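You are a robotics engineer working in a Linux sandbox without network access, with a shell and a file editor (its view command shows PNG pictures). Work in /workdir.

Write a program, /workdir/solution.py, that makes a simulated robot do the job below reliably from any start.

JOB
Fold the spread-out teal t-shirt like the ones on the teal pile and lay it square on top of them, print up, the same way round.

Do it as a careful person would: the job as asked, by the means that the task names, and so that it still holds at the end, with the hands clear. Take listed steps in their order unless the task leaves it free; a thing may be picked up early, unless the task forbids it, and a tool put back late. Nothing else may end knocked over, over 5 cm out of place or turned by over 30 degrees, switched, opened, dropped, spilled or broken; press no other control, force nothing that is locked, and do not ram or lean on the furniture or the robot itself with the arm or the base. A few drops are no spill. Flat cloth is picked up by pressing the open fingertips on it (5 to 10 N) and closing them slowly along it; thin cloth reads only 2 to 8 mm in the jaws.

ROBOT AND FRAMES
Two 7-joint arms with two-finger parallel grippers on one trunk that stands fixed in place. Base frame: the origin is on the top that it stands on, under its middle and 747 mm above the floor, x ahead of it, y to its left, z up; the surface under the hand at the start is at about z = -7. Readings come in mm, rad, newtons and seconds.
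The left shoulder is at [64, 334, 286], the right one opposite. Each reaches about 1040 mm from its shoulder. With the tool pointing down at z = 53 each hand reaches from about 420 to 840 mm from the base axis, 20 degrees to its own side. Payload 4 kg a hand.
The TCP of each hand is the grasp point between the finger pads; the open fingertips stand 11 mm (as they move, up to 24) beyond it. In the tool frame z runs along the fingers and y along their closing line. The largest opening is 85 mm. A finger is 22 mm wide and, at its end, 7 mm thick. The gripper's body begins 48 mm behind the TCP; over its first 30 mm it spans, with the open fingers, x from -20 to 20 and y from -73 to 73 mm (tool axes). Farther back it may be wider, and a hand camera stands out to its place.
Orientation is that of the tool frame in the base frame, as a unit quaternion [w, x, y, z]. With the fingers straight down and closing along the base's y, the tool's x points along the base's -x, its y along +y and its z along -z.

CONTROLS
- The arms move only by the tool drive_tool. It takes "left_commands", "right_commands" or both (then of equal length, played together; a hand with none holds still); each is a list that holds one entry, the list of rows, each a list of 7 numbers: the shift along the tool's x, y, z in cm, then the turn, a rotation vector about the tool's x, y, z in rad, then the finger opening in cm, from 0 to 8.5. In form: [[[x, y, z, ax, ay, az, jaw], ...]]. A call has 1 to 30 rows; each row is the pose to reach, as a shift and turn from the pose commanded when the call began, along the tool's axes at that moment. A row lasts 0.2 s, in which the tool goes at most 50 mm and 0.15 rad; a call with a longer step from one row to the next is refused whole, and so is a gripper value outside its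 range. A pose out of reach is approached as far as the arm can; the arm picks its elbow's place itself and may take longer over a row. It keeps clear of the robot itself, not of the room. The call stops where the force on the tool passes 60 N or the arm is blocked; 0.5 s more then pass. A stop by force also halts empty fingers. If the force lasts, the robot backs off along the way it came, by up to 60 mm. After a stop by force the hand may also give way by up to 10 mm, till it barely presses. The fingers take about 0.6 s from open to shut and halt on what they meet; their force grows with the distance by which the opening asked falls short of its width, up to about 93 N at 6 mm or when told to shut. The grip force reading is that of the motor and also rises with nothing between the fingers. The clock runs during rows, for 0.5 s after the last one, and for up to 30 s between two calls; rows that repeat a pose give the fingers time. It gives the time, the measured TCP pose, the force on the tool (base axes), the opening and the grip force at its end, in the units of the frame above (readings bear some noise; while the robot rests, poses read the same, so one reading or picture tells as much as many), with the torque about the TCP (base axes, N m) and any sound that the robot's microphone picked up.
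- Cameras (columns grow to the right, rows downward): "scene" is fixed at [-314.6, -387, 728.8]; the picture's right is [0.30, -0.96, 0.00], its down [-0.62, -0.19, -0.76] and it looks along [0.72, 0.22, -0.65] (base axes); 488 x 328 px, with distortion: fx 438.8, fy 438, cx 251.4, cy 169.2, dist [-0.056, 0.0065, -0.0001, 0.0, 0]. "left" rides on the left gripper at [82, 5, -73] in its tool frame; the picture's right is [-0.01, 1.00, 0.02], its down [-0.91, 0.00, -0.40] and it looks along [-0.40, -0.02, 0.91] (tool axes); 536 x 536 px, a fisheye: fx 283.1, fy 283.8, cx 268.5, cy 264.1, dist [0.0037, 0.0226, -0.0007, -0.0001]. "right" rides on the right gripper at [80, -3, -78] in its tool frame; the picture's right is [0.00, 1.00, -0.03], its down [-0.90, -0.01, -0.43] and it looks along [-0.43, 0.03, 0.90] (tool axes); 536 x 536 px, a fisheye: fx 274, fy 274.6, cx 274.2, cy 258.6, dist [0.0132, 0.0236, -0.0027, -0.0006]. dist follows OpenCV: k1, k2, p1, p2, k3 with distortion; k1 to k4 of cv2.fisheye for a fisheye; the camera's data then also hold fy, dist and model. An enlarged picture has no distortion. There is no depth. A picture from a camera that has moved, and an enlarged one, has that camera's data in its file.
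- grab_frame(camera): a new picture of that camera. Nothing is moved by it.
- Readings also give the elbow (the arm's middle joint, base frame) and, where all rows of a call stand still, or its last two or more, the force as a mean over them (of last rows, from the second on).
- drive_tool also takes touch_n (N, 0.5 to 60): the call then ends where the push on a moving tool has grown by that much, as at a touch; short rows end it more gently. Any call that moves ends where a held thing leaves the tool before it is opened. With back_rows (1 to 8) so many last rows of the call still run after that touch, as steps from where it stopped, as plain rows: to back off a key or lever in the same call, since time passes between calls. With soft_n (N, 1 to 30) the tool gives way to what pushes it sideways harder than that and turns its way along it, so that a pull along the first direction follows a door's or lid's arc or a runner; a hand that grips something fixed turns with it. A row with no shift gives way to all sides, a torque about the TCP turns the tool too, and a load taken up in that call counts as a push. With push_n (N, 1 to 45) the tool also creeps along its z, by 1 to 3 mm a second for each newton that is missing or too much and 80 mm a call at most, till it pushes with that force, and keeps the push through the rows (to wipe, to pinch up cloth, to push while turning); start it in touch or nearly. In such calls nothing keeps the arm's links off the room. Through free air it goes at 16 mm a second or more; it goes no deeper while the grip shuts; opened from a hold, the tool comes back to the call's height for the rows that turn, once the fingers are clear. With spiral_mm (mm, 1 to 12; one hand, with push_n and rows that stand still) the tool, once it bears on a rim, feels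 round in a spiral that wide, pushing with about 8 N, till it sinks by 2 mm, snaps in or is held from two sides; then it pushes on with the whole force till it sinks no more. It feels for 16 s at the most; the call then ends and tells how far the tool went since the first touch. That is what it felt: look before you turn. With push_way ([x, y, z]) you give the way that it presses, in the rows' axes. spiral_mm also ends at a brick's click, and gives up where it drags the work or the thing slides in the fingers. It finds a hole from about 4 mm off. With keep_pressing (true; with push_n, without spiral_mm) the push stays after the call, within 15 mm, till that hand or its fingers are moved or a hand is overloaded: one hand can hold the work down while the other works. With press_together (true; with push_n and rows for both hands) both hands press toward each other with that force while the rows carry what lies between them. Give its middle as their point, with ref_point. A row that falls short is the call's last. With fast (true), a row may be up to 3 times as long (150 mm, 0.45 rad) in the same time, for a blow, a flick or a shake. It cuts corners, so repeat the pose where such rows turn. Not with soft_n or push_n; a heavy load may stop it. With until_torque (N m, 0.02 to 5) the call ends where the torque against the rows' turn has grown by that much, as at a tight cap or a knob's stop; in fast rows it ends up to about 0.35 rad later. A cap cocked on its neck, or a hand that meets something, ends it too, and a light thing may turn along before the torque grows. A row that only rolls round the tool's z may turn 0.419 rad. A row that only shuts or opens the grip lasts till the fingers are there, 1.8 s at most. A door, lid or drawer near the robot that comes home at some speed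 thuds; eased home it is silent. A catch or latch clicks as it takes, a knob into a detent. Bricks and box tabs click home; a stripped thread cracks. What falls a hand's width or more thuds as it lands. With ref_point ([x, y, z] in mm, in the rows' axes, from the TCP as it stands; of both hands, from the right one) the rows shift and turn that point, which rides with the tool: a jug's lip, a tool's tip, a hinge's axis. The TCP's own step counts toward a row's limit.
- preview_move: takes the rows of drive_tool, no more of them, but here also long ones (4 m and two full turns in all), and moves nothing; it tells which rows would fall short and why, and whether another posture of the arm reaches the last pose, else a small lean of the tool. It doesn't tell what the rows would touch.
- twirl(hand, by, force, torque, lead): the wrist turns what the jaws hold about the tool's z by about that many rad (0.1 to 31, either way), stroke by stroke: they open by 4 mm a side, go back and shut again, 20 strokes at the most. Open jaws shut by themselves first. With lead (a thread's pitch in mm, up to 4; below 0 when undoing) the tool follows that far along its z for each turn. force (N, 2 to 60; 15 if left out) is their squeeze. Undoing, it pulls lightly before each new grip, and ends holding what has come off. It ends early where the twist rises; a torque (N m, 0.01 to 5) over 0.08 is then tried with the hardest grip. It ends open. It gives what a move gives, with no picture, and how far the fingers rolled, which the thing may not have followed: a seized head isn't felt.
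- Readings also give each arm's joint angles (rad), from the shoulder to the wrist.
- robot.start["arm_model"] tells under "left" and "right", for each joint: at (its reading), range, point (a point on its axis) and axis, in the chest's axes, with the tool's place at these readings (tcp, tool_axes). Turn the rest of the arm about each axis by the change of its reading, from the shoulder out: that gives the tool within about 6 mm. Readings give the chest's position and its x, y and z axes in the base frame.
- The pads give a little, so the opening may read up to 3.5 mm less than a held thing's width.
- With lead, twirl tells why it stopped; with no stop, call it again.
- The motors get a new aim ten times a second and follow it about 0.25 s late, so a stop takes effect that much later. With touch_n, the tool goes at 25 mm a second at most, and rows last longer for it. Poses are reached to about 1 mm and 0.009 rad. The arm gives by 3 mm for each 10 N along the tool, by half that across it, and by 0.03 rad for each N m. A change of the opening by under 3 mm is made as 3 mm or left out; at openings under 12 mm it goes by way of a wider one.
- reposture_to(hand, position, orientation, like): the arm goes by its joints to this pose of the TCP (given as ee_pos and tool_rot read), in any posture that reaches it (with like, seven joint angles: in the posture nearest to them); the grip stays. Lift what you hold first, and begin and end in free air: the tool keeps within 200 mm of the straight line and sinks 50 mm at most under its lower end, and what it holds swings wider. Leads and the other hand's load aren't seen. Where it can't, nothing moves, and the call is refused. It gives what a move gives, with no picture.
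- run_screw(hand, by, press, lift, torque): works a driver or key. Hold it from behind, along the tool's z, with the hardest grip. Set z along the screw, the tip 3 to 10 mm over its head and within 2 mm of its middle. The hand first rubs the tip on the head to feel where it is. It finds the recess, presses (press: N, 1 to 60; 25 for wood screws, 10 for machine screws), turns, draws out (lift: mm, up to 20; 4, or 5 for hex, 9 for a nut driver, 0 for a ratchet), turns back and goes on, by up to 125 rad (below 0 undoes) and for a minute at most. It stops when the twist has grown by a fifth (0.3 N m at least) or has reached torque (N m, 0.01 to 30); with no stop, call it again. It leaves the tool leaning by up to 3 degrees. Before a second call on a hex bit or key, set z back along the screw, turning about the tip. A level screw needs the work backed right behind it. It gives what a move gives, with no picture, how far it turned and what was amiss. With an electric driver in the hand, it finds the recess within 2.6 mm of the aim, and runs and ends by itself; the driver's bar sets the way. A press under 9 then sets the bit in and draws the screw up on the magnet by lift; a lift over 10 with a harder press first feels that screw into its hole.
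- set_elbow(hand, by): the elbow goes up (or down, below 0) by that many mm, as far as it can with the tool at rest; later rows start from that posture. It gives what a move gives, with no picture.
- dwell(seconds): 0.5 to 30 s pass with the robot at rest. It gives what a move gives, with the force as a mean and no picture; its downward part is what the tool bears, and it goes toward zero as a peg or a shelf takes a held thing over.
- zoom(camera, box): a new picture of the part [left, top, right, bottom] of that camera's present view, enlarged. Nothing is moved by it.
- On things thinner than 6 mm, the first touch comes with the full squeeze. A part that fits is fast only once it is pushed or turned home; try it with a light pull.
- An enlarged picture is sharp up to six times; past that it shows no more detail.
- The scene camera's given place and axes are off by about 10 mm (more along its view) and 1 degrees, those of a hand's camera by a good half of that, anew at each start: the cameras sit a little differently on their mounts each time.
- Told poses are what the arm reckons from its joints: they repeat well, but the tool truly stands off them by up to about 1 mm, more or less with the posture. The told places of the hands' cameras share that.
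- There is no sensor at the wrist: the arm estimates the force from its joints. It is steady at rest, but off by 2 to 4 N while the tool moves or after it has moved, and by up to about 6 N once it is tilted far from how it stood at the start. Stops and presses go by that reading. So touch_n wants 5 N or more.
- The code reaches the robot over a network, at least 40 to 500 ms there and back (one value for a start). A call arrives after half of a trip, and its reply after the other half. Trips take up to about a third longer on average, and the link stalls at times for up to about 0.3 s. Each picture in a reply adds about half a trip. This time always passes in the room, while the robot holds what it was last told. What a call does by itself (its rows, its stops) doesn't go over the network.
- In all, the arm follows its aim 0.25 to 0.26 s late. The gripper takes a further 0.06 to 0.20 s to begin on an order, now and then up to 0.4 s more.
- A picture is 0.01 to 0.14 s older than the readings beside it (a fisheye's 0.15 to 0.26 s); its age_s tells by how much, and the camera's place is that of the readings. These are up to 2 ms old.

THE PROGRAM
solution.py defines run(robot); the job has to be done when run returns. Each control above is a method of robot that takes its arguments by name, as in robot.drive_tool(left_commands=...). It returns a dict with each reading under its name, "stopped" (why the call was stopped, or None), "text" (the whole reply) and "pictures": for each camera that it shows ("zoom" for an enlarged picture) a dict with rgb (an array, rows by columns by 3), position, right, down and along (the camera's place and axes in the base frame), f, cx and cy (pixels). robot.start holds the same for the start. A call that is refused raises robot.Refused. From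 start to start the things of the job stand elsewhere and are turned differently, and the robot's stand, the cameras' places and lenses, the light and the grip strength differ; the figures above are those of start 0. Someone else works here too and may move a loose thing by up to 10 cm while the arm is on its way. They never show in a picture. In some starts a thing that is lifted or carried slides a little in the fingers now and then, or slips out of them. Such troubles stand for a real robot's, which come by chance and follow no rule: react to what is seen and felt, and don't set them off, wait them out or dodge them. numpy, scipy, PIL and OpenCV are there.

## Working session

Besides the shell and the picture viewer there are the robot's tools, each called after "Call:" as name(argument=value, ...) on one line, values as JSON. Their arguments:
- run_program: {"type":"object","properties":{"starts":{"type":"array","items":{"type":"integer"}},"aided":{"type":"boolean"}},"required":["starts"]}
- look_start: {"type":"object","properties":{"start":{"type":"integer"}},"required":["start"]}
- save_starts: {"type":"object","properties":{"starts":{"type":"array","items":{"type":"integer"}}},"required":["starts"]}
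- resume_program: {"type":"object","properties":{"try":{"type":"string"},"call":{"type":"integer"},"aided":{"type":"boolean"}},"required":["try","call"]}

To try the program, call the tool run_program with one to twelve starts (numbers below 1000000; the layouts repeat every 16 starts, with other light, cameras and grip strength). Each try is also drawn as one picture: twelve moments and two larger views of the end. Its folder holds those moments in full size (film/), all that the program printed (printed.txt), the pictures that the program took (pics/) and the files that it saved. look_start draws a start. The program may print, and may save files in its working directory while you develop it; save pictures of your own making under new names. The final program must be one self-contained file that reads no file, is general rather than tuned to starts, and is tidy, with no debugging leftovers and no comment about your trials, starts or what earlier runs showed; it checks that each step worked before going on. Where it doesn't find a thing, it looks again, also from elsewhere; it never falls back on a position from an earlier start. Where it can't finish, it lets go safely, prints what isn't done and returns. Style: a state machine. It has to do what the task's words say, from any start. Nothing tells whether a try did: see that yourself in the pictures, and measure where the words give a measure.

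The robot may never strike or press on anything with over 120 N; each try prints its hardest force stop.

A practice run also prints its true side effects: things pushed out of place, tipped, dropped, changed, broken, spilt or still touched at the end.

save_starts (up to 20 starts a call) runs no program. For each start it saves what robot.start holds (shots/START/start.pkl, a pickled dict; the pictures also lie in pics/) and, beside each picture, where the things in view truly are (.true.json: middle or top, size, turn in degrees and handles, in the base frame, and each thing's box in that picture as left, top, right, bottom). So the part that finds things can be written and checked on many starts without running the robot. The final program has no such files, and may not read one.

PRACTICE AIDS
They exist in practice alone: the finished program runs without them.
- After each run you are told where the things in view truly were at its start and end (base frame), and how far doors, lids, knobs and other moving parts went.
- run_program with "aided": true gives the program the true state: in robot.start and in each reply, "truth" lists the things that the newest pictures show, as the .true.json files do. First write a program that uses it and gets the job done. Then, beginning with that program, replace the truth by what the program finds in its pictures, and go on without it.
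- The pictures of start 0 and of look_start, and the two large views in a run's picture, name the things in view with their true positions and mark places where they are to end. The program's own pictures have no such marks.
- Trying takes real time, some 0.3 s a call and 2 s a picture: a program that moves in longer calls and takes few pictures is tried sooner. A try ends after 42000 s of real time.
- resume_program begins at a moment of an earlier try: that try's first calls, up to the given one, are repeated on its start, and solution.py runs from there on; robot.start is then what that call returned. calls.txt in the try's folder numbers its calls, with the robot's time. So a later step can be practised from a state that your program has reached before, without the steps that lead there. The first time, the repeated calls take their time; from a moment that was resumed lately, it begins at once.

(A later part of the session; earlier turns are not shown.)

View /workdir/pics/m.png

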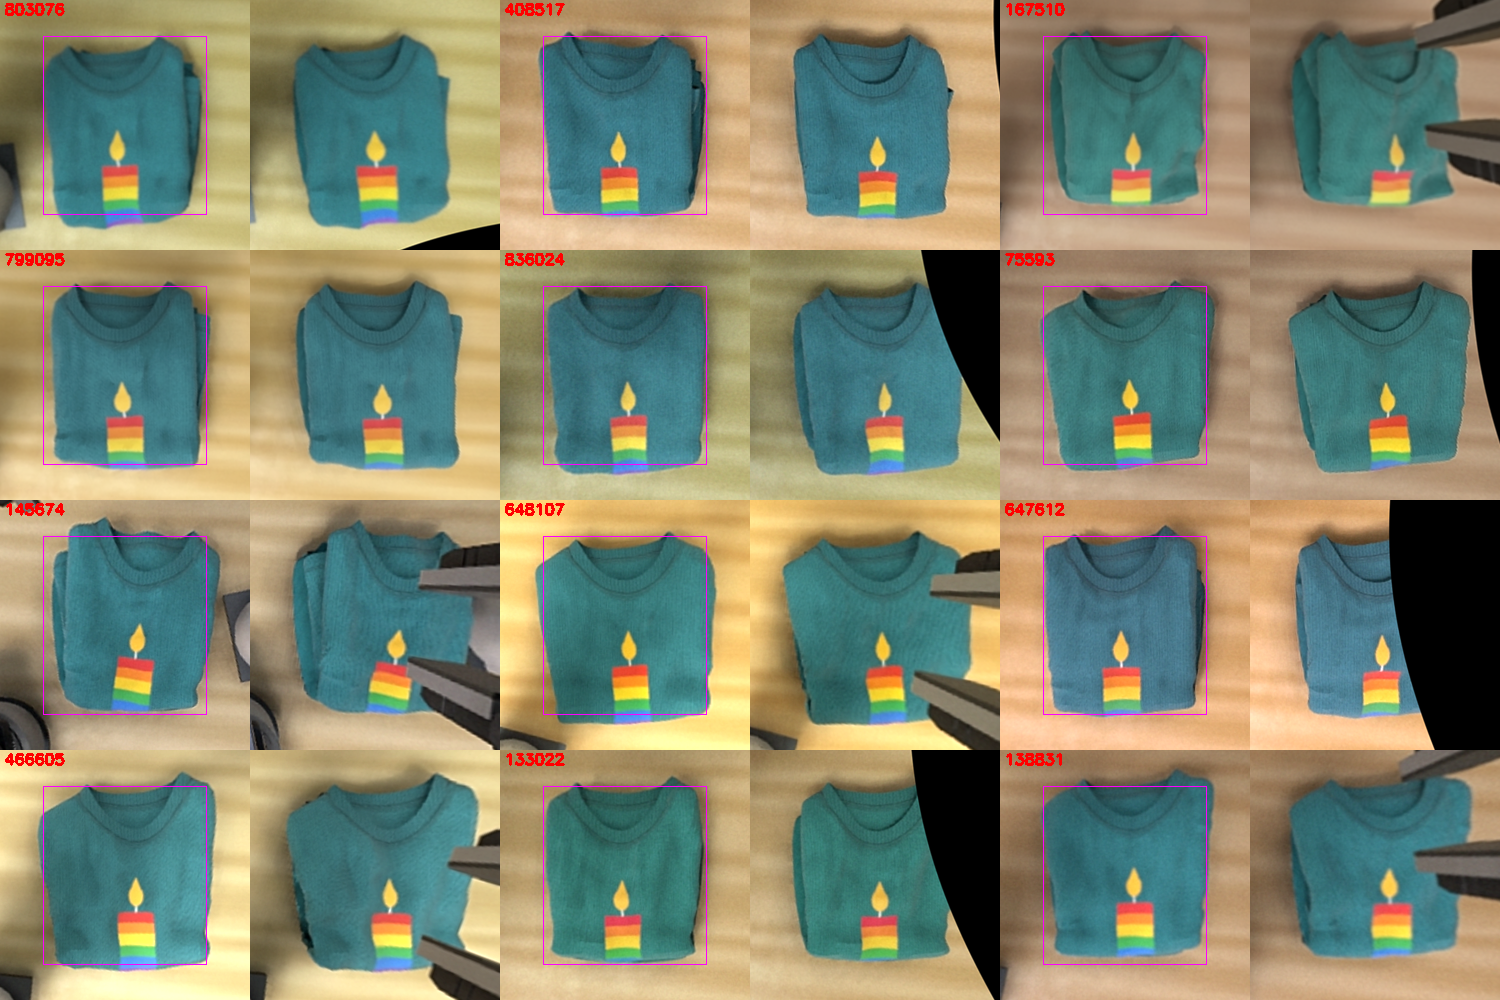

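```bash
cd /workdir && cat dev/judge.py && ls runs/037_start145674 && cat runs/037_start145674/printed.txt | tail -40
```

```text
"""rectify the last top view of a clean run in the true pile frame"""
import sys,re,json,glob,cv2,numpy as np
sys.path.insert(0,'/tmp'); import sol
def pic(f):
    p=json.load(open(f[:-3]+'json')); p['rgb']=cv2.imread(f)[...,::-1]; p['position']=np.array(p['position']); return p
TP={}
for d in glob.glob('runs/02*_start*/log.txt'):
    m=re.search(r'TPILE (\[.*\]) (\S+)',open(d).read())
    if m: TP[int(re.search(r'start(\d+)',d)[1])%16]=sol.Frame(np.array(eval(m[1])[:2]),np.radians(float(m[2])+90))
cells=[]; W=250
for d in sys.argv[1:]:
    n=int(re.search(r'start(\d+)',d)[1]); F=TP[n%16]
    P=[pic(f) for f in sorted(glob.glob(d+'/pics/*_right.png'))[2:]]
    i=next(i for i,p in enumerate(P) if p['position'][2]<380)
    V=[sol.TopView(p,np.zeros(6),p['position'][:2],0.,450.) for p in P[i-3:i]]
    err,z,sc,_=sol.calibrate([(v,v.shirt()) for v in V],0.)
    def flame(ps):
        V=[sol.TopView(p,err,F.origin,z+40) for p in ps]; fl=[v.flame_near(F.origin) for v in V]
        return sol.crossing(V,[f.origin for f in fl]),fl[1].heading
    f0,h0=flame(P[i:i+2])
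    def ext(p,h):
        o=F.to_local(min(sol.TopView(p,err,F.origin,h,250.).patches(),key=lambda q:sol.norm(q.middle-F.origin)).outline); return np.r_[o.min(0),o.max(0)][[0,2,1,3]].round().astype(int).tolist()
    S_=[]
    for p in P[i+2:]:
        if p['position'][2]>400:
            try: S_.append(sol.Shirt(sol.TopView(p,err,p['position'][:2],z+4,420.).shirt(),sc))
            except sol.Trouble: pass
    half=next(s for s in S_ if min(s.reach(1).max(),s.reach(-1).max())<150); fs=1 if half.reach(1).max()<150 else -1
    g=lambda s,k:' '.join(str(int(x)) for x in s.reach(k)[[1,8,14]])
    st=f"first {fs:+d} {g(half,fs)} > {g(S_[-1],fs)} | {g(S_[-1],-fs)}"
    try:
        f1,h1=flame(P[-2:])
        print(n,'L',n%16,st,'end',ext(P[-1],f0[2]+14),'flame shift',(F.to_local(f1[:2])-F.to_local(f0[:2])).round(),'turn',round(np.degrees(sol.wrap(h1-h0))),'dz',round(f1[2]-f0[2]))
    except Exception as e: print(n,'no measure',repr(e))
    S,T=np.meshgrid(np.arange(125,-125,-.5),np.arange(125,-125,-.5),indexing='ij')
    v=sol.TopView(P[-1],err,F.origin,f0[2]+14); c,r,_=sol.pixels_of(P[-1],v.rays(F.to_base(np.dstack([S,T]))))
    im=cv2.resize(cv2.remap(P[-1]['rgb'],c,r,cv2.INTER_CUBIC)[...,::-1],(W,W),interpolation=cv2.INTER_AREA)
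    im=np.clip(im*(120/np.median(im[100:150,70:180,1])),0,255).astype('u1')
    cv2.rectangle(im,(125-82,125-89),(125+81,125+89),(255,0,255),1); cv2.putText(im,str(n),(4,14),0,.5,(0,0,255),2)
    v=sol.TopView(P[-2],err,F.origin,f0[2]+14); c,r,_=sol.pixels_of(P[-2],v.rays(F.to_base(np.dstack([S,T]))))
    im2=cv2.resize(cv2.remap(P[-2]['rgb'],c,r,cv2.INTER_CUBIC)[...,::-1],(W,W),interpolation=cv2.INTER_AREA)
    im2=np.clip(im2*(120/np.median(im2[100:150,70:180,1])),0,255).astype('u1')
    cells.append(np.hstack([im,im2]))
while len(cells)%3: cells.append(0*cells[0])
cv2.imwrite('pics/m.png',np.vstack([np.hstack(cells[i:i+3]) for i in range(0,len(cells),3)]))
calls.txt
film
film.png
pics
printed.txt
solution.py
LIFT: only the top layer was caught
The shirt lies folded on the pile.
```

```bash
cd /workdir && sed -e 's/W=250/W=500/' -e 's/cv2.rectangle(im,(125-82,125-89),(125+81,125+89),(255,0,255),1)/cv2.rectangle(im,(250-163,250-178),(250+163,250+178),(255,0,255),1)/' -e 's/im\[100:150,70:180,1\]/im[200:300,140:360,1]/' -e 's/im2\[100:150,70:180,1\]/im2[200:300,140:360,1]/' -e 's/while len(cells)%3/while len(cells)%2/' -e 's/cells\[i:i+3\]) for i in range(0,len(cells),3)/cells[i:i+2]) for i in range(0,len(cells),2)/' dev/judge.py > dev/judge_big.py && python3 dev/judge_big.py $(for s in 803076 167510 145674 138831; do echo runs/037_start$s; done)
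```

```text
803076 L 4 first +1 66 68 70 > 64 64 67 | 66 68 71 end [-104, 87, -76, 82] flame shift [ 5. -2.] turn 4 dz 31
167510 L 6 first +1 75 70 70 > 65 51 66 | 56 65 74 end [-79, 92, -80, 75] flame shift [  4. -11.] turn -4 dz 42
145674 L 10 first -1 72 74 77 > 68 63 72 | 68 66 71 end [-87, 107, -95, 74] flame shift [ 11. -17.] turn -6 dz 32
138831 L 15 first +1 76 72 70 > 83 71 75 | 63 69 71 end [-82, 105, -89, 84] flame shift [ 19. -14.] turn 1 dz 27
```

View /workdir/pics/m.png

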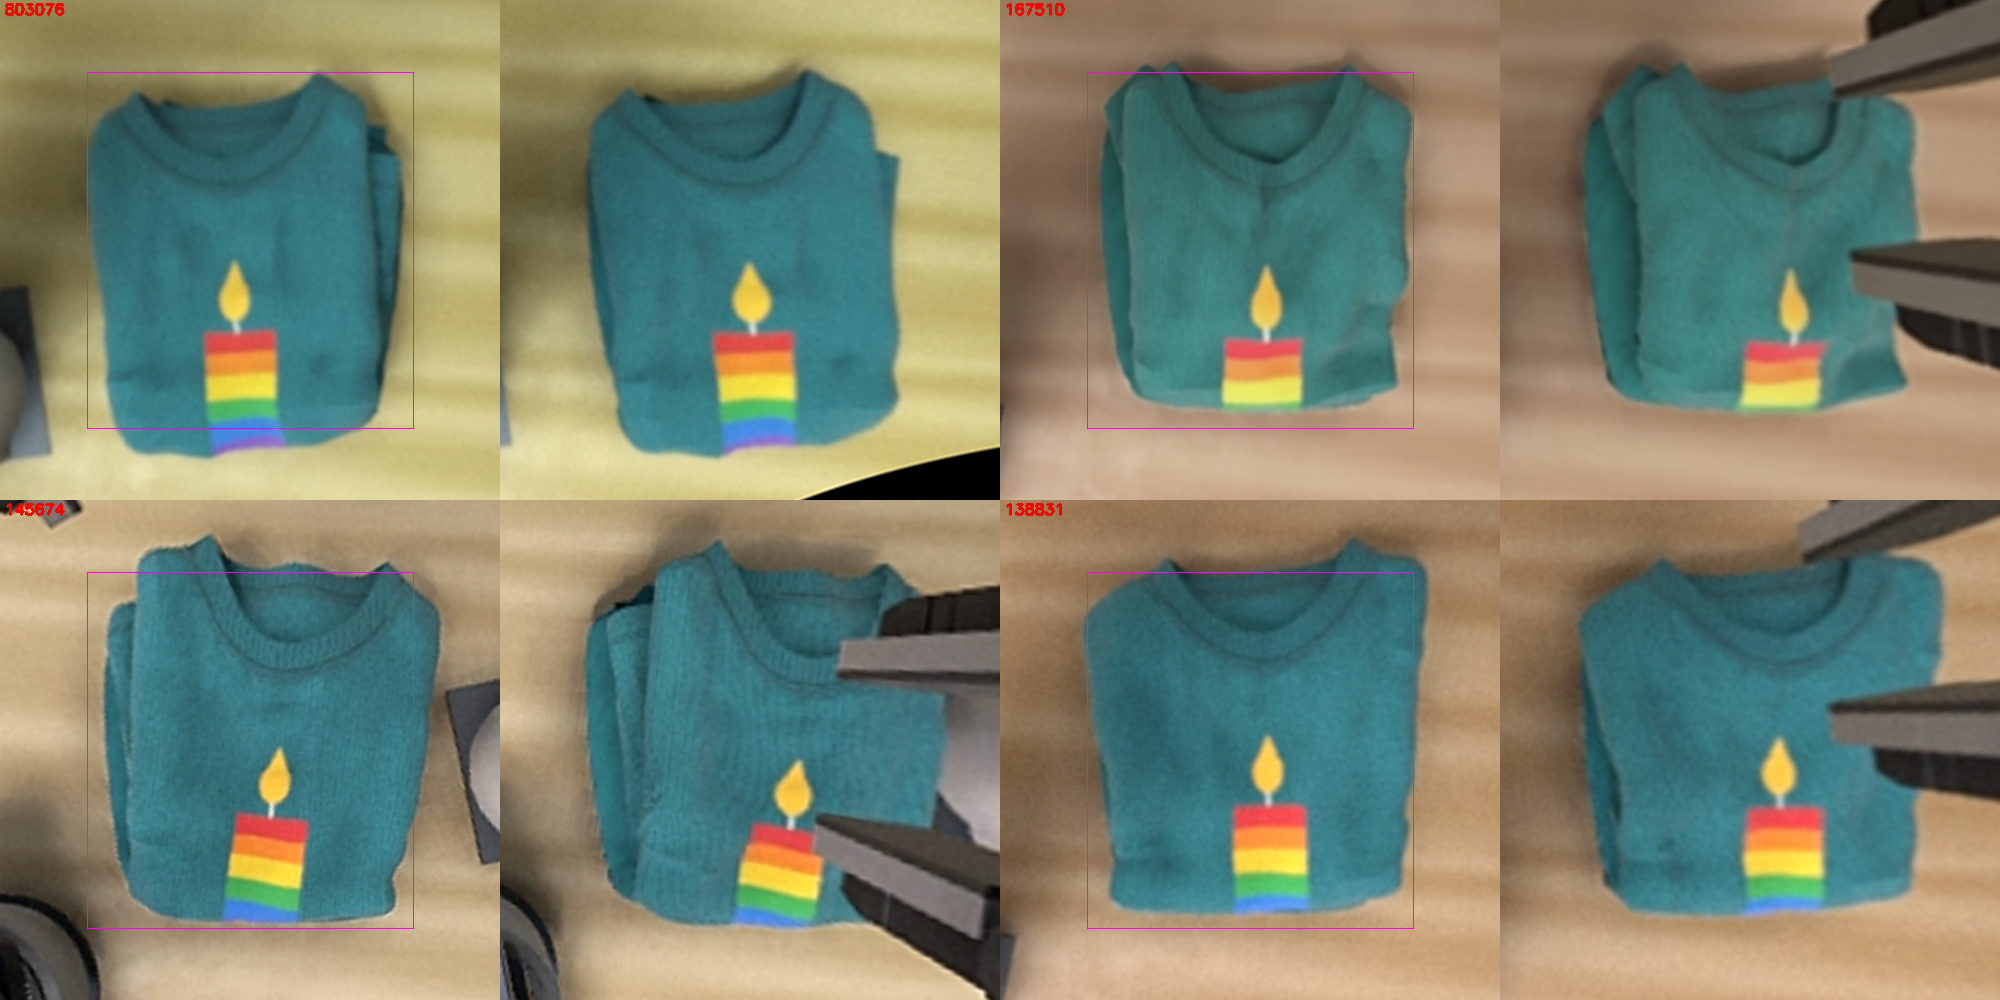

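```bash
cd /workdir && wc -l src/* && sed -n 1,520p solution.py
```

```text
  144 src/a_head.py
  276 src/b_vision.py
  266 src/c_plan.py
  140 src/d_motion.py
  354 src/e_job.py
 1180 total
"""Fold the spread-out teal t-shirt and lay it on the teal pile.

The shirt stays print up throughout. For each fold both hands pinch the fold
line, lift it until the cloth hangs, and lay it down so that the loose part
trails underneath: first the two sides, then the lower half, which is laid
straight onto the pile.

Lengths are in mm and angles in rad, in the base frame. A hand's pose is
[x, y, z, heading, pitch, tilt]: the place of its fingertips, the direction of
its camera side, and how far its body leans that way and to the left of it. On
a garment, s runs from the hem to the collar and t to the left of that.
"""
from contextlib import suppress
from dataclasses import dataclass
from enum import Enum, auto
from itertools import product

import cv2
import numpy as np
from scipy.optimize import least_squares
from scipy.spatial import ConvexHull
from scipy.spatial.transform import Rotation

HANDS = ("left", "right")
UP = np.array([0.0, 0.0, 1.0])
TIP = 23.0              # nearly shut fingertips beyond the TCP
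OPEN = 85.0
ROW_TIME = 0.2
MAX_ROWS = 30
PRESS_N = 7.0
EMPTY_JAWS = 0.8        # a smaller opening holds no cloth
RELEASE_JAWS = 24.0
SIDE_JAWS = 26.0        # the width of cloth that a pinch gathers for a side fold
STACK_JAWS = 54.0       # and for the last fold, where it has to reach the layer below
STACK_INSET = 15.0      # that pinch's distance from the strip's edge
TWO_LAYERS = 1.55       # a pinch of two layers is at least this many times as thick as one of one
PAT_HEIGHT = 16.0       # of the fingertips over the pile, patting the shirt on it
PAT_SPOTS = ((18, 0), (-22, 0), (-64, 46), (-64, -46), (-64, 0))
# How far a side's fold line lies within the pile's width, at hem and shoulder; the fold rolls out by about that.
FIRST_FOLD_INSETS = np.array([12.0, 9.0])
SECOND_FOLD_INSETS = np.array([18.0, 9.0])
FIRST_FOLD_DRAG = 45.0  # how far a fold is drawn outward to pull its flap straight
SECOND_FOLD_DRAG = 5.0
BULGE = 20.0            # how high a folded edge may stand
MAX_STICK_OUT = 15.0
MAX_MISMATCH = 25.0
MAX_THICKNESS = 42.0
MAX_FOLDS = 3           # tries at one side
MAX_REPEATS = 4         # setbacks of one kind
MAX_SETBACKS = 9
LOOK_HEIGHT = 340.0
PILE_LOOK_HEIGHT = 250.0
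FARTHEST = 520.0        # garments that both arms can work on lie no farther ahead
HOVER = 90.0            # height from which the hands come down to the cloth
TALL_THINGS = 290.0     # other things on the table end below this
LOW_MARGIN = 110.0      # below that, how far the arms may stray beyond the cloth
HIGH_MARGIN = 95.0      # and anywhere, beyond the cloth and their own bases
MAX_PLANS = 16          # to try for one fold
WORK_GAPS = (10.0, 18.0, 30.0, 45.0)    # clearances to try within the robot while it holds cloth
ROUTE_GAP = 40.0        # and while it doesn't

# Half the outline (s, t) of a t-shirt from hem to neck; it is scaled to the one in view.
HALF_SHIRT = np.array([(0, 136), (211, 137), (192, 175), (266, 221), (326, 115),
                       (353, 57), (363, 47), (351, 28), (349, 0)], float)
SHIRT = np.vstack([HALF_SHIRT, HALF_SHIRT[-2::-1] * [1, -1]])
SHIRT_LENGTH = SHIRT[:, 0].max()
FLAME_S = 243.0         # the flame of the printed candle


class Trouble(Exception):
    """A step can't go on as planned."""


# ---------------------------------------------------------------- geometry

def wrap(angle):
    return (angle + np.pi) % (2 * np.pi) - np.pi


def unit(angle):
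    return np.array([np.cos(angle), np.sin(angle)])


def bearing(vector):
    return np.arctan2(vector[..., 1], vector[..., 0])


def norm(vectors):
    return np.linalg.norm(vectors, axis=-1)


def excess(values):
    return np.maximum(values, 0.0)


@dataclass
class Frame:
    """A garment's own (s, t) coordinates on the table."""
    origin: np.ndarray
    heading: float

    @property
    def axes(self):
        return np.array([unit(self.heading), unit(self.heading + np.pi / 2)])

    def to_base(self, st):
        return self.origin + np.asarray(st, float) @ self.axes

    def to_local(self, xy):
        return (np.asarray(xy, float) - self.origin) @ self.axes.T


def hand_pose(place, z, heading, lean=(0, 0)):
    """A pose whose lean is given as a level vector in the base frame."""
    return np.r_[place, z, heading, Frame(np.zeros(2), heading).to_local(lean)]


def tool_frames(poses):
    """TCP positions and tool axes (as columns) of hand poses."""
    poses = np.atleast_2d(poses)
    axes = Rotation.from_euler("ZXY", poses[:, [3, 5, 4]] * [1, -1, 1]).as_matrix() * [1, -1, -1]
    return poses[:, :3] - TIP * axes[:, :, 2], axes


def pose_of(tcp, quaternion):
    axes = Rotation.from_quat(np.roll(quaternion, -1)).as_matrix()
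    heading, tilt, pitch = Rotation.from_matrix(axes * [1, -1, -1]).as_euler("ZXY")
    return np.r_[tcp + TIP * axes[:, 2], heading, pitch, -tilt]


def drawn_back(poses, distance):
    """The poses moved back along their own fingers."""
    poses = np.array(poses)
    poses[:, :3] -= distance * tool_frames(poses)[1][:, :, 2]
    return poses


def carried_along(poses, old, new):
    """The poses moved with a frame."""
    poses = np.array(poses)
    poses[..., :2] = new.to_base(old.to_local(poses[..., :2]))
    poses[..., 3] += wrap(new.heading - old.heading)
    return poses


# ---------------------------------------------------------------- seeing

def camera_frame(picture, error):
    """A camera's place and axes (as rows), corrected by a shift and a turn in its own axes."""
    axes = np.array([picture["right"], picture["down"], picture["along"]], float)
    return picture["position"] + error[:3] @ axes, Rotation.from_rotvec(error[3:]).as_matrix() @ axes


def pixels_of(picture, rays):
    """Columns and rows of rays given in camera axes, and which of them are in the picture."""
    off_axis = norm(rays[..., :2]) + 1e-9
    angle = np.arctan2(off_axis, rays[..., 2])
    if picture["model"] == "fisheye":
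        radius, terms = angle, picture["dist"]
    else:
        radius, terms = np.tan(np.minimum(angle, 1.0)), picture["dist"][:2]
    radius = radius * (1 + sum(k * radius ** (2 * n + 2) for n, k in enumerate(terms)))
    columns = picture["cx"] + picture["f"] * radius * rays[..., 0] / off_axis
    rows = picture["cy"] + picture["fy"] * radius * rays[..., 1] / off_axis
    height, width = picture["rgb"].shape[:2]
    seen = (angle < 1.02) & (columns > 1) & (columns < width - 2) & (rows > 1) & (rows < height - 2)
    return columns.astype(np.float32), rows.astype(np.float32), seen


def signed_distance(points, polygon):
    """Distance of points from a closed polygon, signed by the side of the nearest edge."""
    edges = np.roll(polygon, -1, axis=0) - polygon
    offsets = points[:, None] - polygon
    share = np.clip((offsets * edges).sum(2) / (edges ** 2).sum(1), 0, 1)
    offsets = offsets - share[..., None] * edges
    nearest = norm(offsets).argmin(1)
    offset, edge = offsets[np.arange(len(points)), nearest], edges[nearest]
    return norm(offset) * np.sign(edge[:, 0] * offset[:, 1] - edge[:, 1] * offset[:, 0])


@dataclass
class Patch:
    """A connected piece of teal cloth."""
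    outline: np.ndarray
    area: float
    whole: bool
    flame: Frame | None     # at the print's flame, heading for the collar

    @property
    def middle(self):
        return np.array(cv2.minEnclosingCircle(self.outline.astype(np.float32))[0])

    @property
    def is_long(self):
        """Whether it is longer than a shirt that is folded in half."""
        return 2 * norm(self.outline - self.middle).max() > 0.83 * SHIRT_LENGTH


class TopView:
    """A picture redrawn as a map of one level plane."""

    def __init__(self, picture, error, middle, height, radius=330.0, step=1.5):
        self.picture, self.height, self.step = picture, height, step
        ticks = np.arange(-radius, radius, step)
        self.xy = np.dstack(np.meshgrid(middle[0] + ticks, middle[1] + ticks))
        self.place, self.axes = camera_frame(picture, error)
        columns, rows, self.seen = pixels_of(picture, self.rays(self.xy))
        rgb = cv2.GaussianBlur(picture["rgb"].astype(np.float32), (0, 0), 0.8)
        self.rgb = cv2.remap(rgb, columns, rows, cv2.INTER_LINEAR)
        red, green, blue = cv2.split(self.rgb)
        cool = np.minimum(green, blue)
        tealness = (cool - red) / (cool + red + 12)
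        self.teal = self.seen & (tealness > 0.12)
        self.warm = self.seen & (tealness < -0.06)
        self.yellow = self.warm & (green > 0.62 * red) & (green > 1.25 * blue)

    def rays(self, xy):
        """Rays, in camera axes, to points of the plane."""
        return (xy - self.place[:2]) @ self.axes[:, :2].T + (self.height - self.place[2]) * self.axes[:, 2]

    def grown(self, mask, by):
        """A mask grown by a distance, or shrunk where that is negative."""
        size = 2 * round(abs(by) / self.step) + 1
        disc = cv2.getStructuringElement(cv2.MORPH_ELLIPSE, (size, size))
        return (cv2.dilate if by > 0 else cv2.erode)(mask.astype(np.uint8), disc) > 0

    def filled(self, outline):
        corners = np.round((outline - self.xy[0, 0]) / self.step).astype(np.int32)
        return cv2.fillPoly(np.zeros(self.teal.shape, np.uint8), [corners], 1) > 0

    def flames(self):
        """The printed candle flames: yellow spots amid teal, each above its warm-coloured candle."""
        count, labels, stats, _ = cv2.connectedComponentsWithStats(self.yellow.astype(np.uint8))
        found = []
        for label in range(1, count):
            if not 50 < stats[label, cv2.CC_STAT_AREA] * self.step ** 2 < 700:
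                continue
            spot = labels == label
            middle = self.xy[spot].mean(0)
            distance = norm(self.xy - middle)
            candle = self.warm & (distance > 18) & (distance < 42)
            ring = self.grown(spot, 8) & ~self.grown(spot, 4)
            if self.teal[ring].mean() < 0.6 or candle.sum() * self.step ** 2 < 250:
                continue
            flame = Frame(middle, bearing(middle - self.xy[candle].mean(0)))
            long, wide = flame.to_local(self.xy[spot]).std(0)
            if wide < min(long, 6.5):
                found.append(flame)
        return found

    def patches(self):
        """The pieces of teal cloth in view, largest first."""
        cloth = self.grown(self.grown(self.teal, -3), 4.5)
        rim = self.grown(np.pad(~self.seen[1:-1, 1:-1], 1, constant_values=True), 3)
        flames, found = self.flames(), []
        for contour in cv2.findContours(cloth.astype(np.uint8), cv2.RETR_EXTERNAL, cv2.CHAIN_APPROX_NONE)[0]:
            area = cv2.contourArea(contour) * self.step ** 2
            if area < 2500:
                continue
            columns, rows = contour[:, 0].T
            outline = self.xy[rows, columns]
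            hull = cv2.convexHull(outline.astype(np.float32))
            own = [f for f in flames if cv2.pointPolygonTest(hull, tuple(f.origin), False) > 0]
            found.append(Patch(outline, area, not rim[rows, columns].any(), own[0] if own else None))
        return sorted(found, key=lambda patch: -patch.area)

    def garments(self):
        """The patches that show the print."""
        return [patch for patch in self.patches() if patch.flame and patch.area > 12000]

    def shirt(self):
        for patch in self.garments():
            if patch.is_long:
                return patch
        raise Trouble("the shirt is not in view")

    def flame_near(self, spot):
        flames = [flame for flame in self.flames() if norm(flame.origin - spot) < 160]
        return min(flames, key=lambda flame: norm(flame.origin - spot), default=None)

    def shows_candle(self, flame):
        """Whether enough of a flame's candle is in the picture to tell its heading."""
        return self.seen[norm(self.xy - flame.to_base([-25, 0])) < 28].all()

    def differs_from(self, patch):
        """Whether this patch's print shows elsewhere, or cloth outside its outline, or bare table inside it."""
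        flame = self.flame_near(patch.flame.origin)
        if flame and norm(flame.origin - patch.flame.origin) > 18:
            return True
        foot, above = self.place[:2], self.place[2] - self.height
        inside = self.filled(patch.outline)
        hidden = inside | self.filled(foot + (patch.outline - foot) * above / (above - BULGE))
        outer = self.grown(hidden, 28) & ~self.grown(hidden, 12)
        inner = self.grown(inside, -14) & ~self.grown(inside, -30)
        steep = norm(self.xy - foot) < 2.2 * above
        bright = self.rgb[..., 0] > 1.5 * np.median(self.rgb[self.teal, 0]) if self.teal.any() else True
        wrong = steep & ((outer & self.teal) | (inner & self.warm & bright))
        return wrong.sum() * self.step ** 2 > 500


def calibrate(sightings, height):
    """The camera's mounting error and the cloth's height, from several views of the flat shirt."""
    rays = [view.rays(patch.outline[::6]) for view, patch in sightings]
    flame = sightings[0][1].flame
    spread = np.r_[[5.0] * 3, [0.008] * 3, 8.0, 200.0, 200.0, 1.0, 0.2, 0.2]

    def residuals(guess):
        values = guess * spread
        frame = Frame(flame.origin + values[7:9], flame.heading + values[9])
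        misses = [4 * guess]
        for (view, _), own in zip(sightings, rays):
            place, axes = camera_frame(view.picture, values[:6])
            ways = own @ axes
            points = place[:2] + ways[:, :2] * (height + values[6] - place[2]) / ways[:, 2:]
            misses.append(signed_distance(frame.to_local(points) / (1 + values[10:]) + [FLAME_S, 0], SHIRT))
        return np.concatenate(misses)

    fit = least_squares(residuals, np.zeros(len(spread)), loss="soft_l1", f_scale=3.0, max_nfev=25)
    values = fit.x * spread
    misfit = max(np.percentile(abs(fit.fun[len(spread):]), 75), abs(fit.x[:7]).max())
    return values[:6], height + values[6], 1 + values[10:], misfit


class Shirt:
    """How the shirt lies: its frame (at the middle of the hem) and how far it reaches to each side."""

    STATIONS = np.arange(20.0, 321.0, 20.0)

    def __init__(self, patch, scale):
        self.patch, self.scale = patch, scale
        self.stations = self.STATIONS * scale[0]
        self.frame = self.frame_from_flame(np.zeros(3))
        for _ in range(3):
            self.align()
        along, across = self.frame.to_local(patch.outline).T
        middle = along[abs(across) < 50]
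        self.collar = along.max()
        self.hem = np.median(middle[middle < middle.min() + 60])

    def frame_from_flame(self, correction):
        """The frame that the print gives, with a correction in s, t and heading."""
        flame = Frame(self.patch.flame.origin, self.patch.flame.heading + correction[2])
        return Frame(flame.to_base(correction[:2] - [FLAME_S * self.scale[0], 0]), flame.heading)

    def align(self):
        """Fit the frame to the print, the collar, the hem and any side that lies open."""
        along, across = self.frame.to_local(self.patch.outline).T
        use = abs(across) < 52 * self.scale[1]
        for side in (1, -1):
            if self.lies_open(side):
                use |= side * across > 0
        hem = self.patch.outline[use & (along < along.min() + 25) & (abs(across) < 120)][::3]
        rest = self.patch.outline[use & (along > along.min() + 25)][::3]

        def residuals(correction):
            frame = self.frame_from_flame(correction)
            level = frame.to_local(hem)[:, 0]
            return np.r_[signed_distance(frame.to_local(rest), SHIRT * self.scale),
                         0.5 * (level - level.sum() / max(len(level), 1)), np.full(15, correction[1])]

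        limits = np.array([30.0, 15.0, 0.25])
        fit = least_squares(residuals, np.zeros(3), bounds=(-limits, limits), x_scale=limits,
                            loss="soft_l1", f_scale=3.0, max_nfev=15)
        self.frame = self.frame_from_flame(fit.x)

    def reach(self, side):
        """The cloth's extent from the centre line at each station."""
        along, across = self.frame.to_local(self.patch.outline).T
        return np.array([(side * across[abs(along - s) < 5]).max(initial=0) for s in self.stations])

    def sides_beyond(self, width):
        """The sides that make the shirt too wide for a pile of this width."""
        if (self.reach(1) + self.reach(-1)).max() < width + 10:
            return []
        return [side for side in (1, -1) if self.reach(side).max() > width / 2 + MAX_STICK_OUT]

    def lies_open(self, side):
        reach = self.reach(side) / self.scale[1]
        return np.median(reach[:8]) > 110 and reach.max() > 185


@dataclass
class Pile:
    frame: Frame            # at its middle, heading for the collar
    size: np.ndarray        # length and width
    outline: np.ndarray     # in its own frame
    flame: Frame            # in its own frame
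    top: float

    @property
    def surroundings(self):
        return self.frame.to_base(1.6 * self.outline)

    def frame_with(self, flame, with_turn):
        """Its frame, going by where its flame is seen."""
        turn = wrap(flame.heading - self.flame.heading - self.frame.heading) if with_turn else 0.0
        frame = Frame(flame.origin, self.frame.heading + turn)
        return Frame(frame.to_base(-self.flame.origin), frame.heading)


def measure_pile(patch, flame, top):
    """Square a frame to a pile's print and the two sides of its outline."""
    frame = Frame(patch.middle, flame.heading)
    along, across = frame.to_local(patch.outline).T
    sides = [(abs(along) < 0.6 * along.max()) & (k * across > 0) for k in (1, -1)]
    frame.heading += 0.4 * np.mean([np.polyfit(along[side], across[side], 1)[0] for side in sides])
    low, high = np.percentile(frame.to_local(patch.outline), [1, 99], axis=0)
    frame.origin = frame.to_base((low + high) / 2)
    flame = Frame(frame.to_local(flame.origin), flame.heading - frame.heading)
    return Pile(frame, high - low, frame.to_local(patch.outline), flame, top)


def crossing(views, points):
    """The place nearest to the views' lines of sight through points of their planes."""
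    across = []
    for view, point in zip(views, points):
        way = np.r_[point, view.height] - view.place
        across.append(np.eye(3) - np.outer(way, way) / (way @ way))
    return np.linalg.solve(sum(across), sum(a @ view.place for a, view in zip(across, views)))


# ---------------------------------------------------------------- reach planning

class ArmModel:
    """One arm, elbow up, as a chain of balls."""

    # Centres in the tool frame and radii: fingers, knuckles, cameras, body and wrist.
    HAND = np.array([(0, 0, 0, 18), (0, 36, -52, 26), (0, -36, -52, 26), (88, 0, -85, 22),
                     (52, 22, -155, 26), (52, -22, -155, 26), (0, 0, -105, 40),
                     (0, 0, -155, 47), (0, 0, -205, 52), (0, 0, -260, 66), (0, 0, -310, 72)], float)
    FOREARM = np.linspace(0.17, 0.83, 5)
    UPPER_ARM = np.linspace(0.87, 0.0, 8)
    COLUMN = np.linspace(0.8, 0.1, 5)
    RADII = np.r_[HAND[:, 3], 60, [50] * 4, 68, [58] * 8, [60] * 5]

    def __init__(self, description, chest):
        joints = np.array(description["point"]) + chest
        self.shoulder = np.r_[joints[0, :2], joints[1, 2]]
        self.upper = norm(joints[3] - joints[1])
        self.fore = norm(joints[5] - joints[3])
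        self.wrist_to_tcp = norm(np.array(description["tcp"]) + chest - joints[5])
        self.sense = np.sign(description["axis"][0][2])
        bent = description["range"][3][1]
        self.nearest = np.sqrt(self.upper ** 2 + self.fore ** 2 + 2 * self.upper * self.fore * np.cos(bent))

    def skeleton(self, poses):
        """TCP, tool axes, wrist and elbow for each pose."""
        tcp, axes = tool_frames(poses)
        wrist = tcp - self.wrist_to_tcp * axes[:, :, 2]
        span = norm(wrist - self.shoulder)[:, None]
        out = (wrist - self.shoulder) / span
        span = np.clip(span, self.upper - self.fore + 1, self.upper + self.fore - 1)
        along = (self.upper ** 2 - self.fore ** 2 + span ** 2) / (2 * span)
        rise = UP - out * out[:, 2:]
        elbow = self.shoulder + along * out + np.sqrt(self.upper ** 2 - along ** 2) * rise / norm(rise)[:, None]
        return tcp, axes, wrist, elbow

    def azimuth(self, poses):
        return bearing(self.skeleton(poses)[2] - self.shoulder)

    def joints(self, pose):
        """The joint angles of the elbow-up posture."""
        _, axes, wrist, elbow = (part[0] for part in self.skeleton(pose))
        angles, frame = [], np.eye(3)
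        for link in (elbow - self.shoulder, wrist - elbow, axes[:, 2]):
            link = frame.T @ link
            turn, bend = bearing(link), np.arctan2(norm(link[:2]), link[2])
            straight = 0.0 if angles else self.azimuth(pose)[0]
            if abs(wrap(turn - straight)) > np.pi / 2:
                turn, bend = wrap(turn + np.pi), -bend
            frame = frame @ Rotation.from_euler("ZY", [turn, bend]).as_matrix()
            angles += [turn, bend]
        angles = np.array(angles + [bearing(-frame.T @ axes[:, 0])])
        angles[::2] *= self.sense * np.array([1, -1, -1, -1])
        return angles

    def balls_and_strain(self, poses, gap):
        """Ball centres, and by how much (roughly in mm) each pose passes the arm's limits."""
        tcp, axes, wrist, elbow = self.skeleton(poses)
        balls = np.concatenate([
            tcp[:, None] + self.HAND[:, :3] @ axes.transpose(0, 2, 1),
            wrist[:, None] + self.FOREARM[:, None] * (elbow - wrist)[:, None],
            elbow[:, None],
            self.shoulder + self.UPPER_ARM[:, None] * (elbow - self.shoulder)[:, None],
            np.broadcast_to(self.shoulder * np.c_[np.ones((5, 2)), self.COLUMN], (len(tcp), 5, 3))], axis=1)
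        span = norm(wrist - self.shoulder)
        roll = poses[:, 3] - bearing(wrist - self.shoulder)
        bend = np.arccos(np.clip(((wrist - elbow) * axes[:, :, 2]).sum(1) / norm(wrist - elbow), -1, 1))
        own = clearance(balls[:, :9], self.RADII[:9], balls[:, -13:], self.RADII[-13:])
        return balls, excess(np.c_[self.nearest + 7 + gap - span, span - self.upper - self.fore + 3,
                                   100 * (abs(roll) - 2.8), 200 * (bend - 1.95), gap - own])


def clearance(balls, radii, others, other_radii):
    """The smallest gap between two sets of balls."""
    squares = (balls ** 2).sum(2)[:, :, None] + (others ** 2).sum(2)[:, None] - 2 * balls @ others.transpose(0, 2, 1)
    return (np.sqrt(excess(squares)) - radii[:, None] - other_radii).min(axis=(1, 2))


def beyond(fence, balls, radii):
    """How far each ball reaches out of a convex fence."""
    return (balls[..., :2] @ fence[:, :2].T + fence[:, 2]).max(2) + radii


class Planner:
    """Leans and routes the hands so that both arms reach their poses and stay clear of things."""

    # The camera mast between the arms: centres and radii.
    MAST = np.array([(0, 0, 35, 48), (20, 0, 110, 36), (-60, 0, 115, 45)]
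                    + [(25 - 0.23 * z, 0, z, 36) for z in range(170, 800, 60)], float)

    def __init__(self, start):
        chest = np.array(start["chest position"])
        self.arms = [ArmModel(start["arm_model"][hand], chest) for hand in HANDS]
        self.bases = np.array([arm.shoulder[:2] for arm in self.arms])
        self.low_fence = self.high_fence = None

    def work_around(self, points):
        """Keep the arms near these points: down low, off other things, and up high, off the room."""
        bases = np.vstack([self.bases + 45 * unit(angle) for angle in np.arange(8) * np.pi / 4])
```

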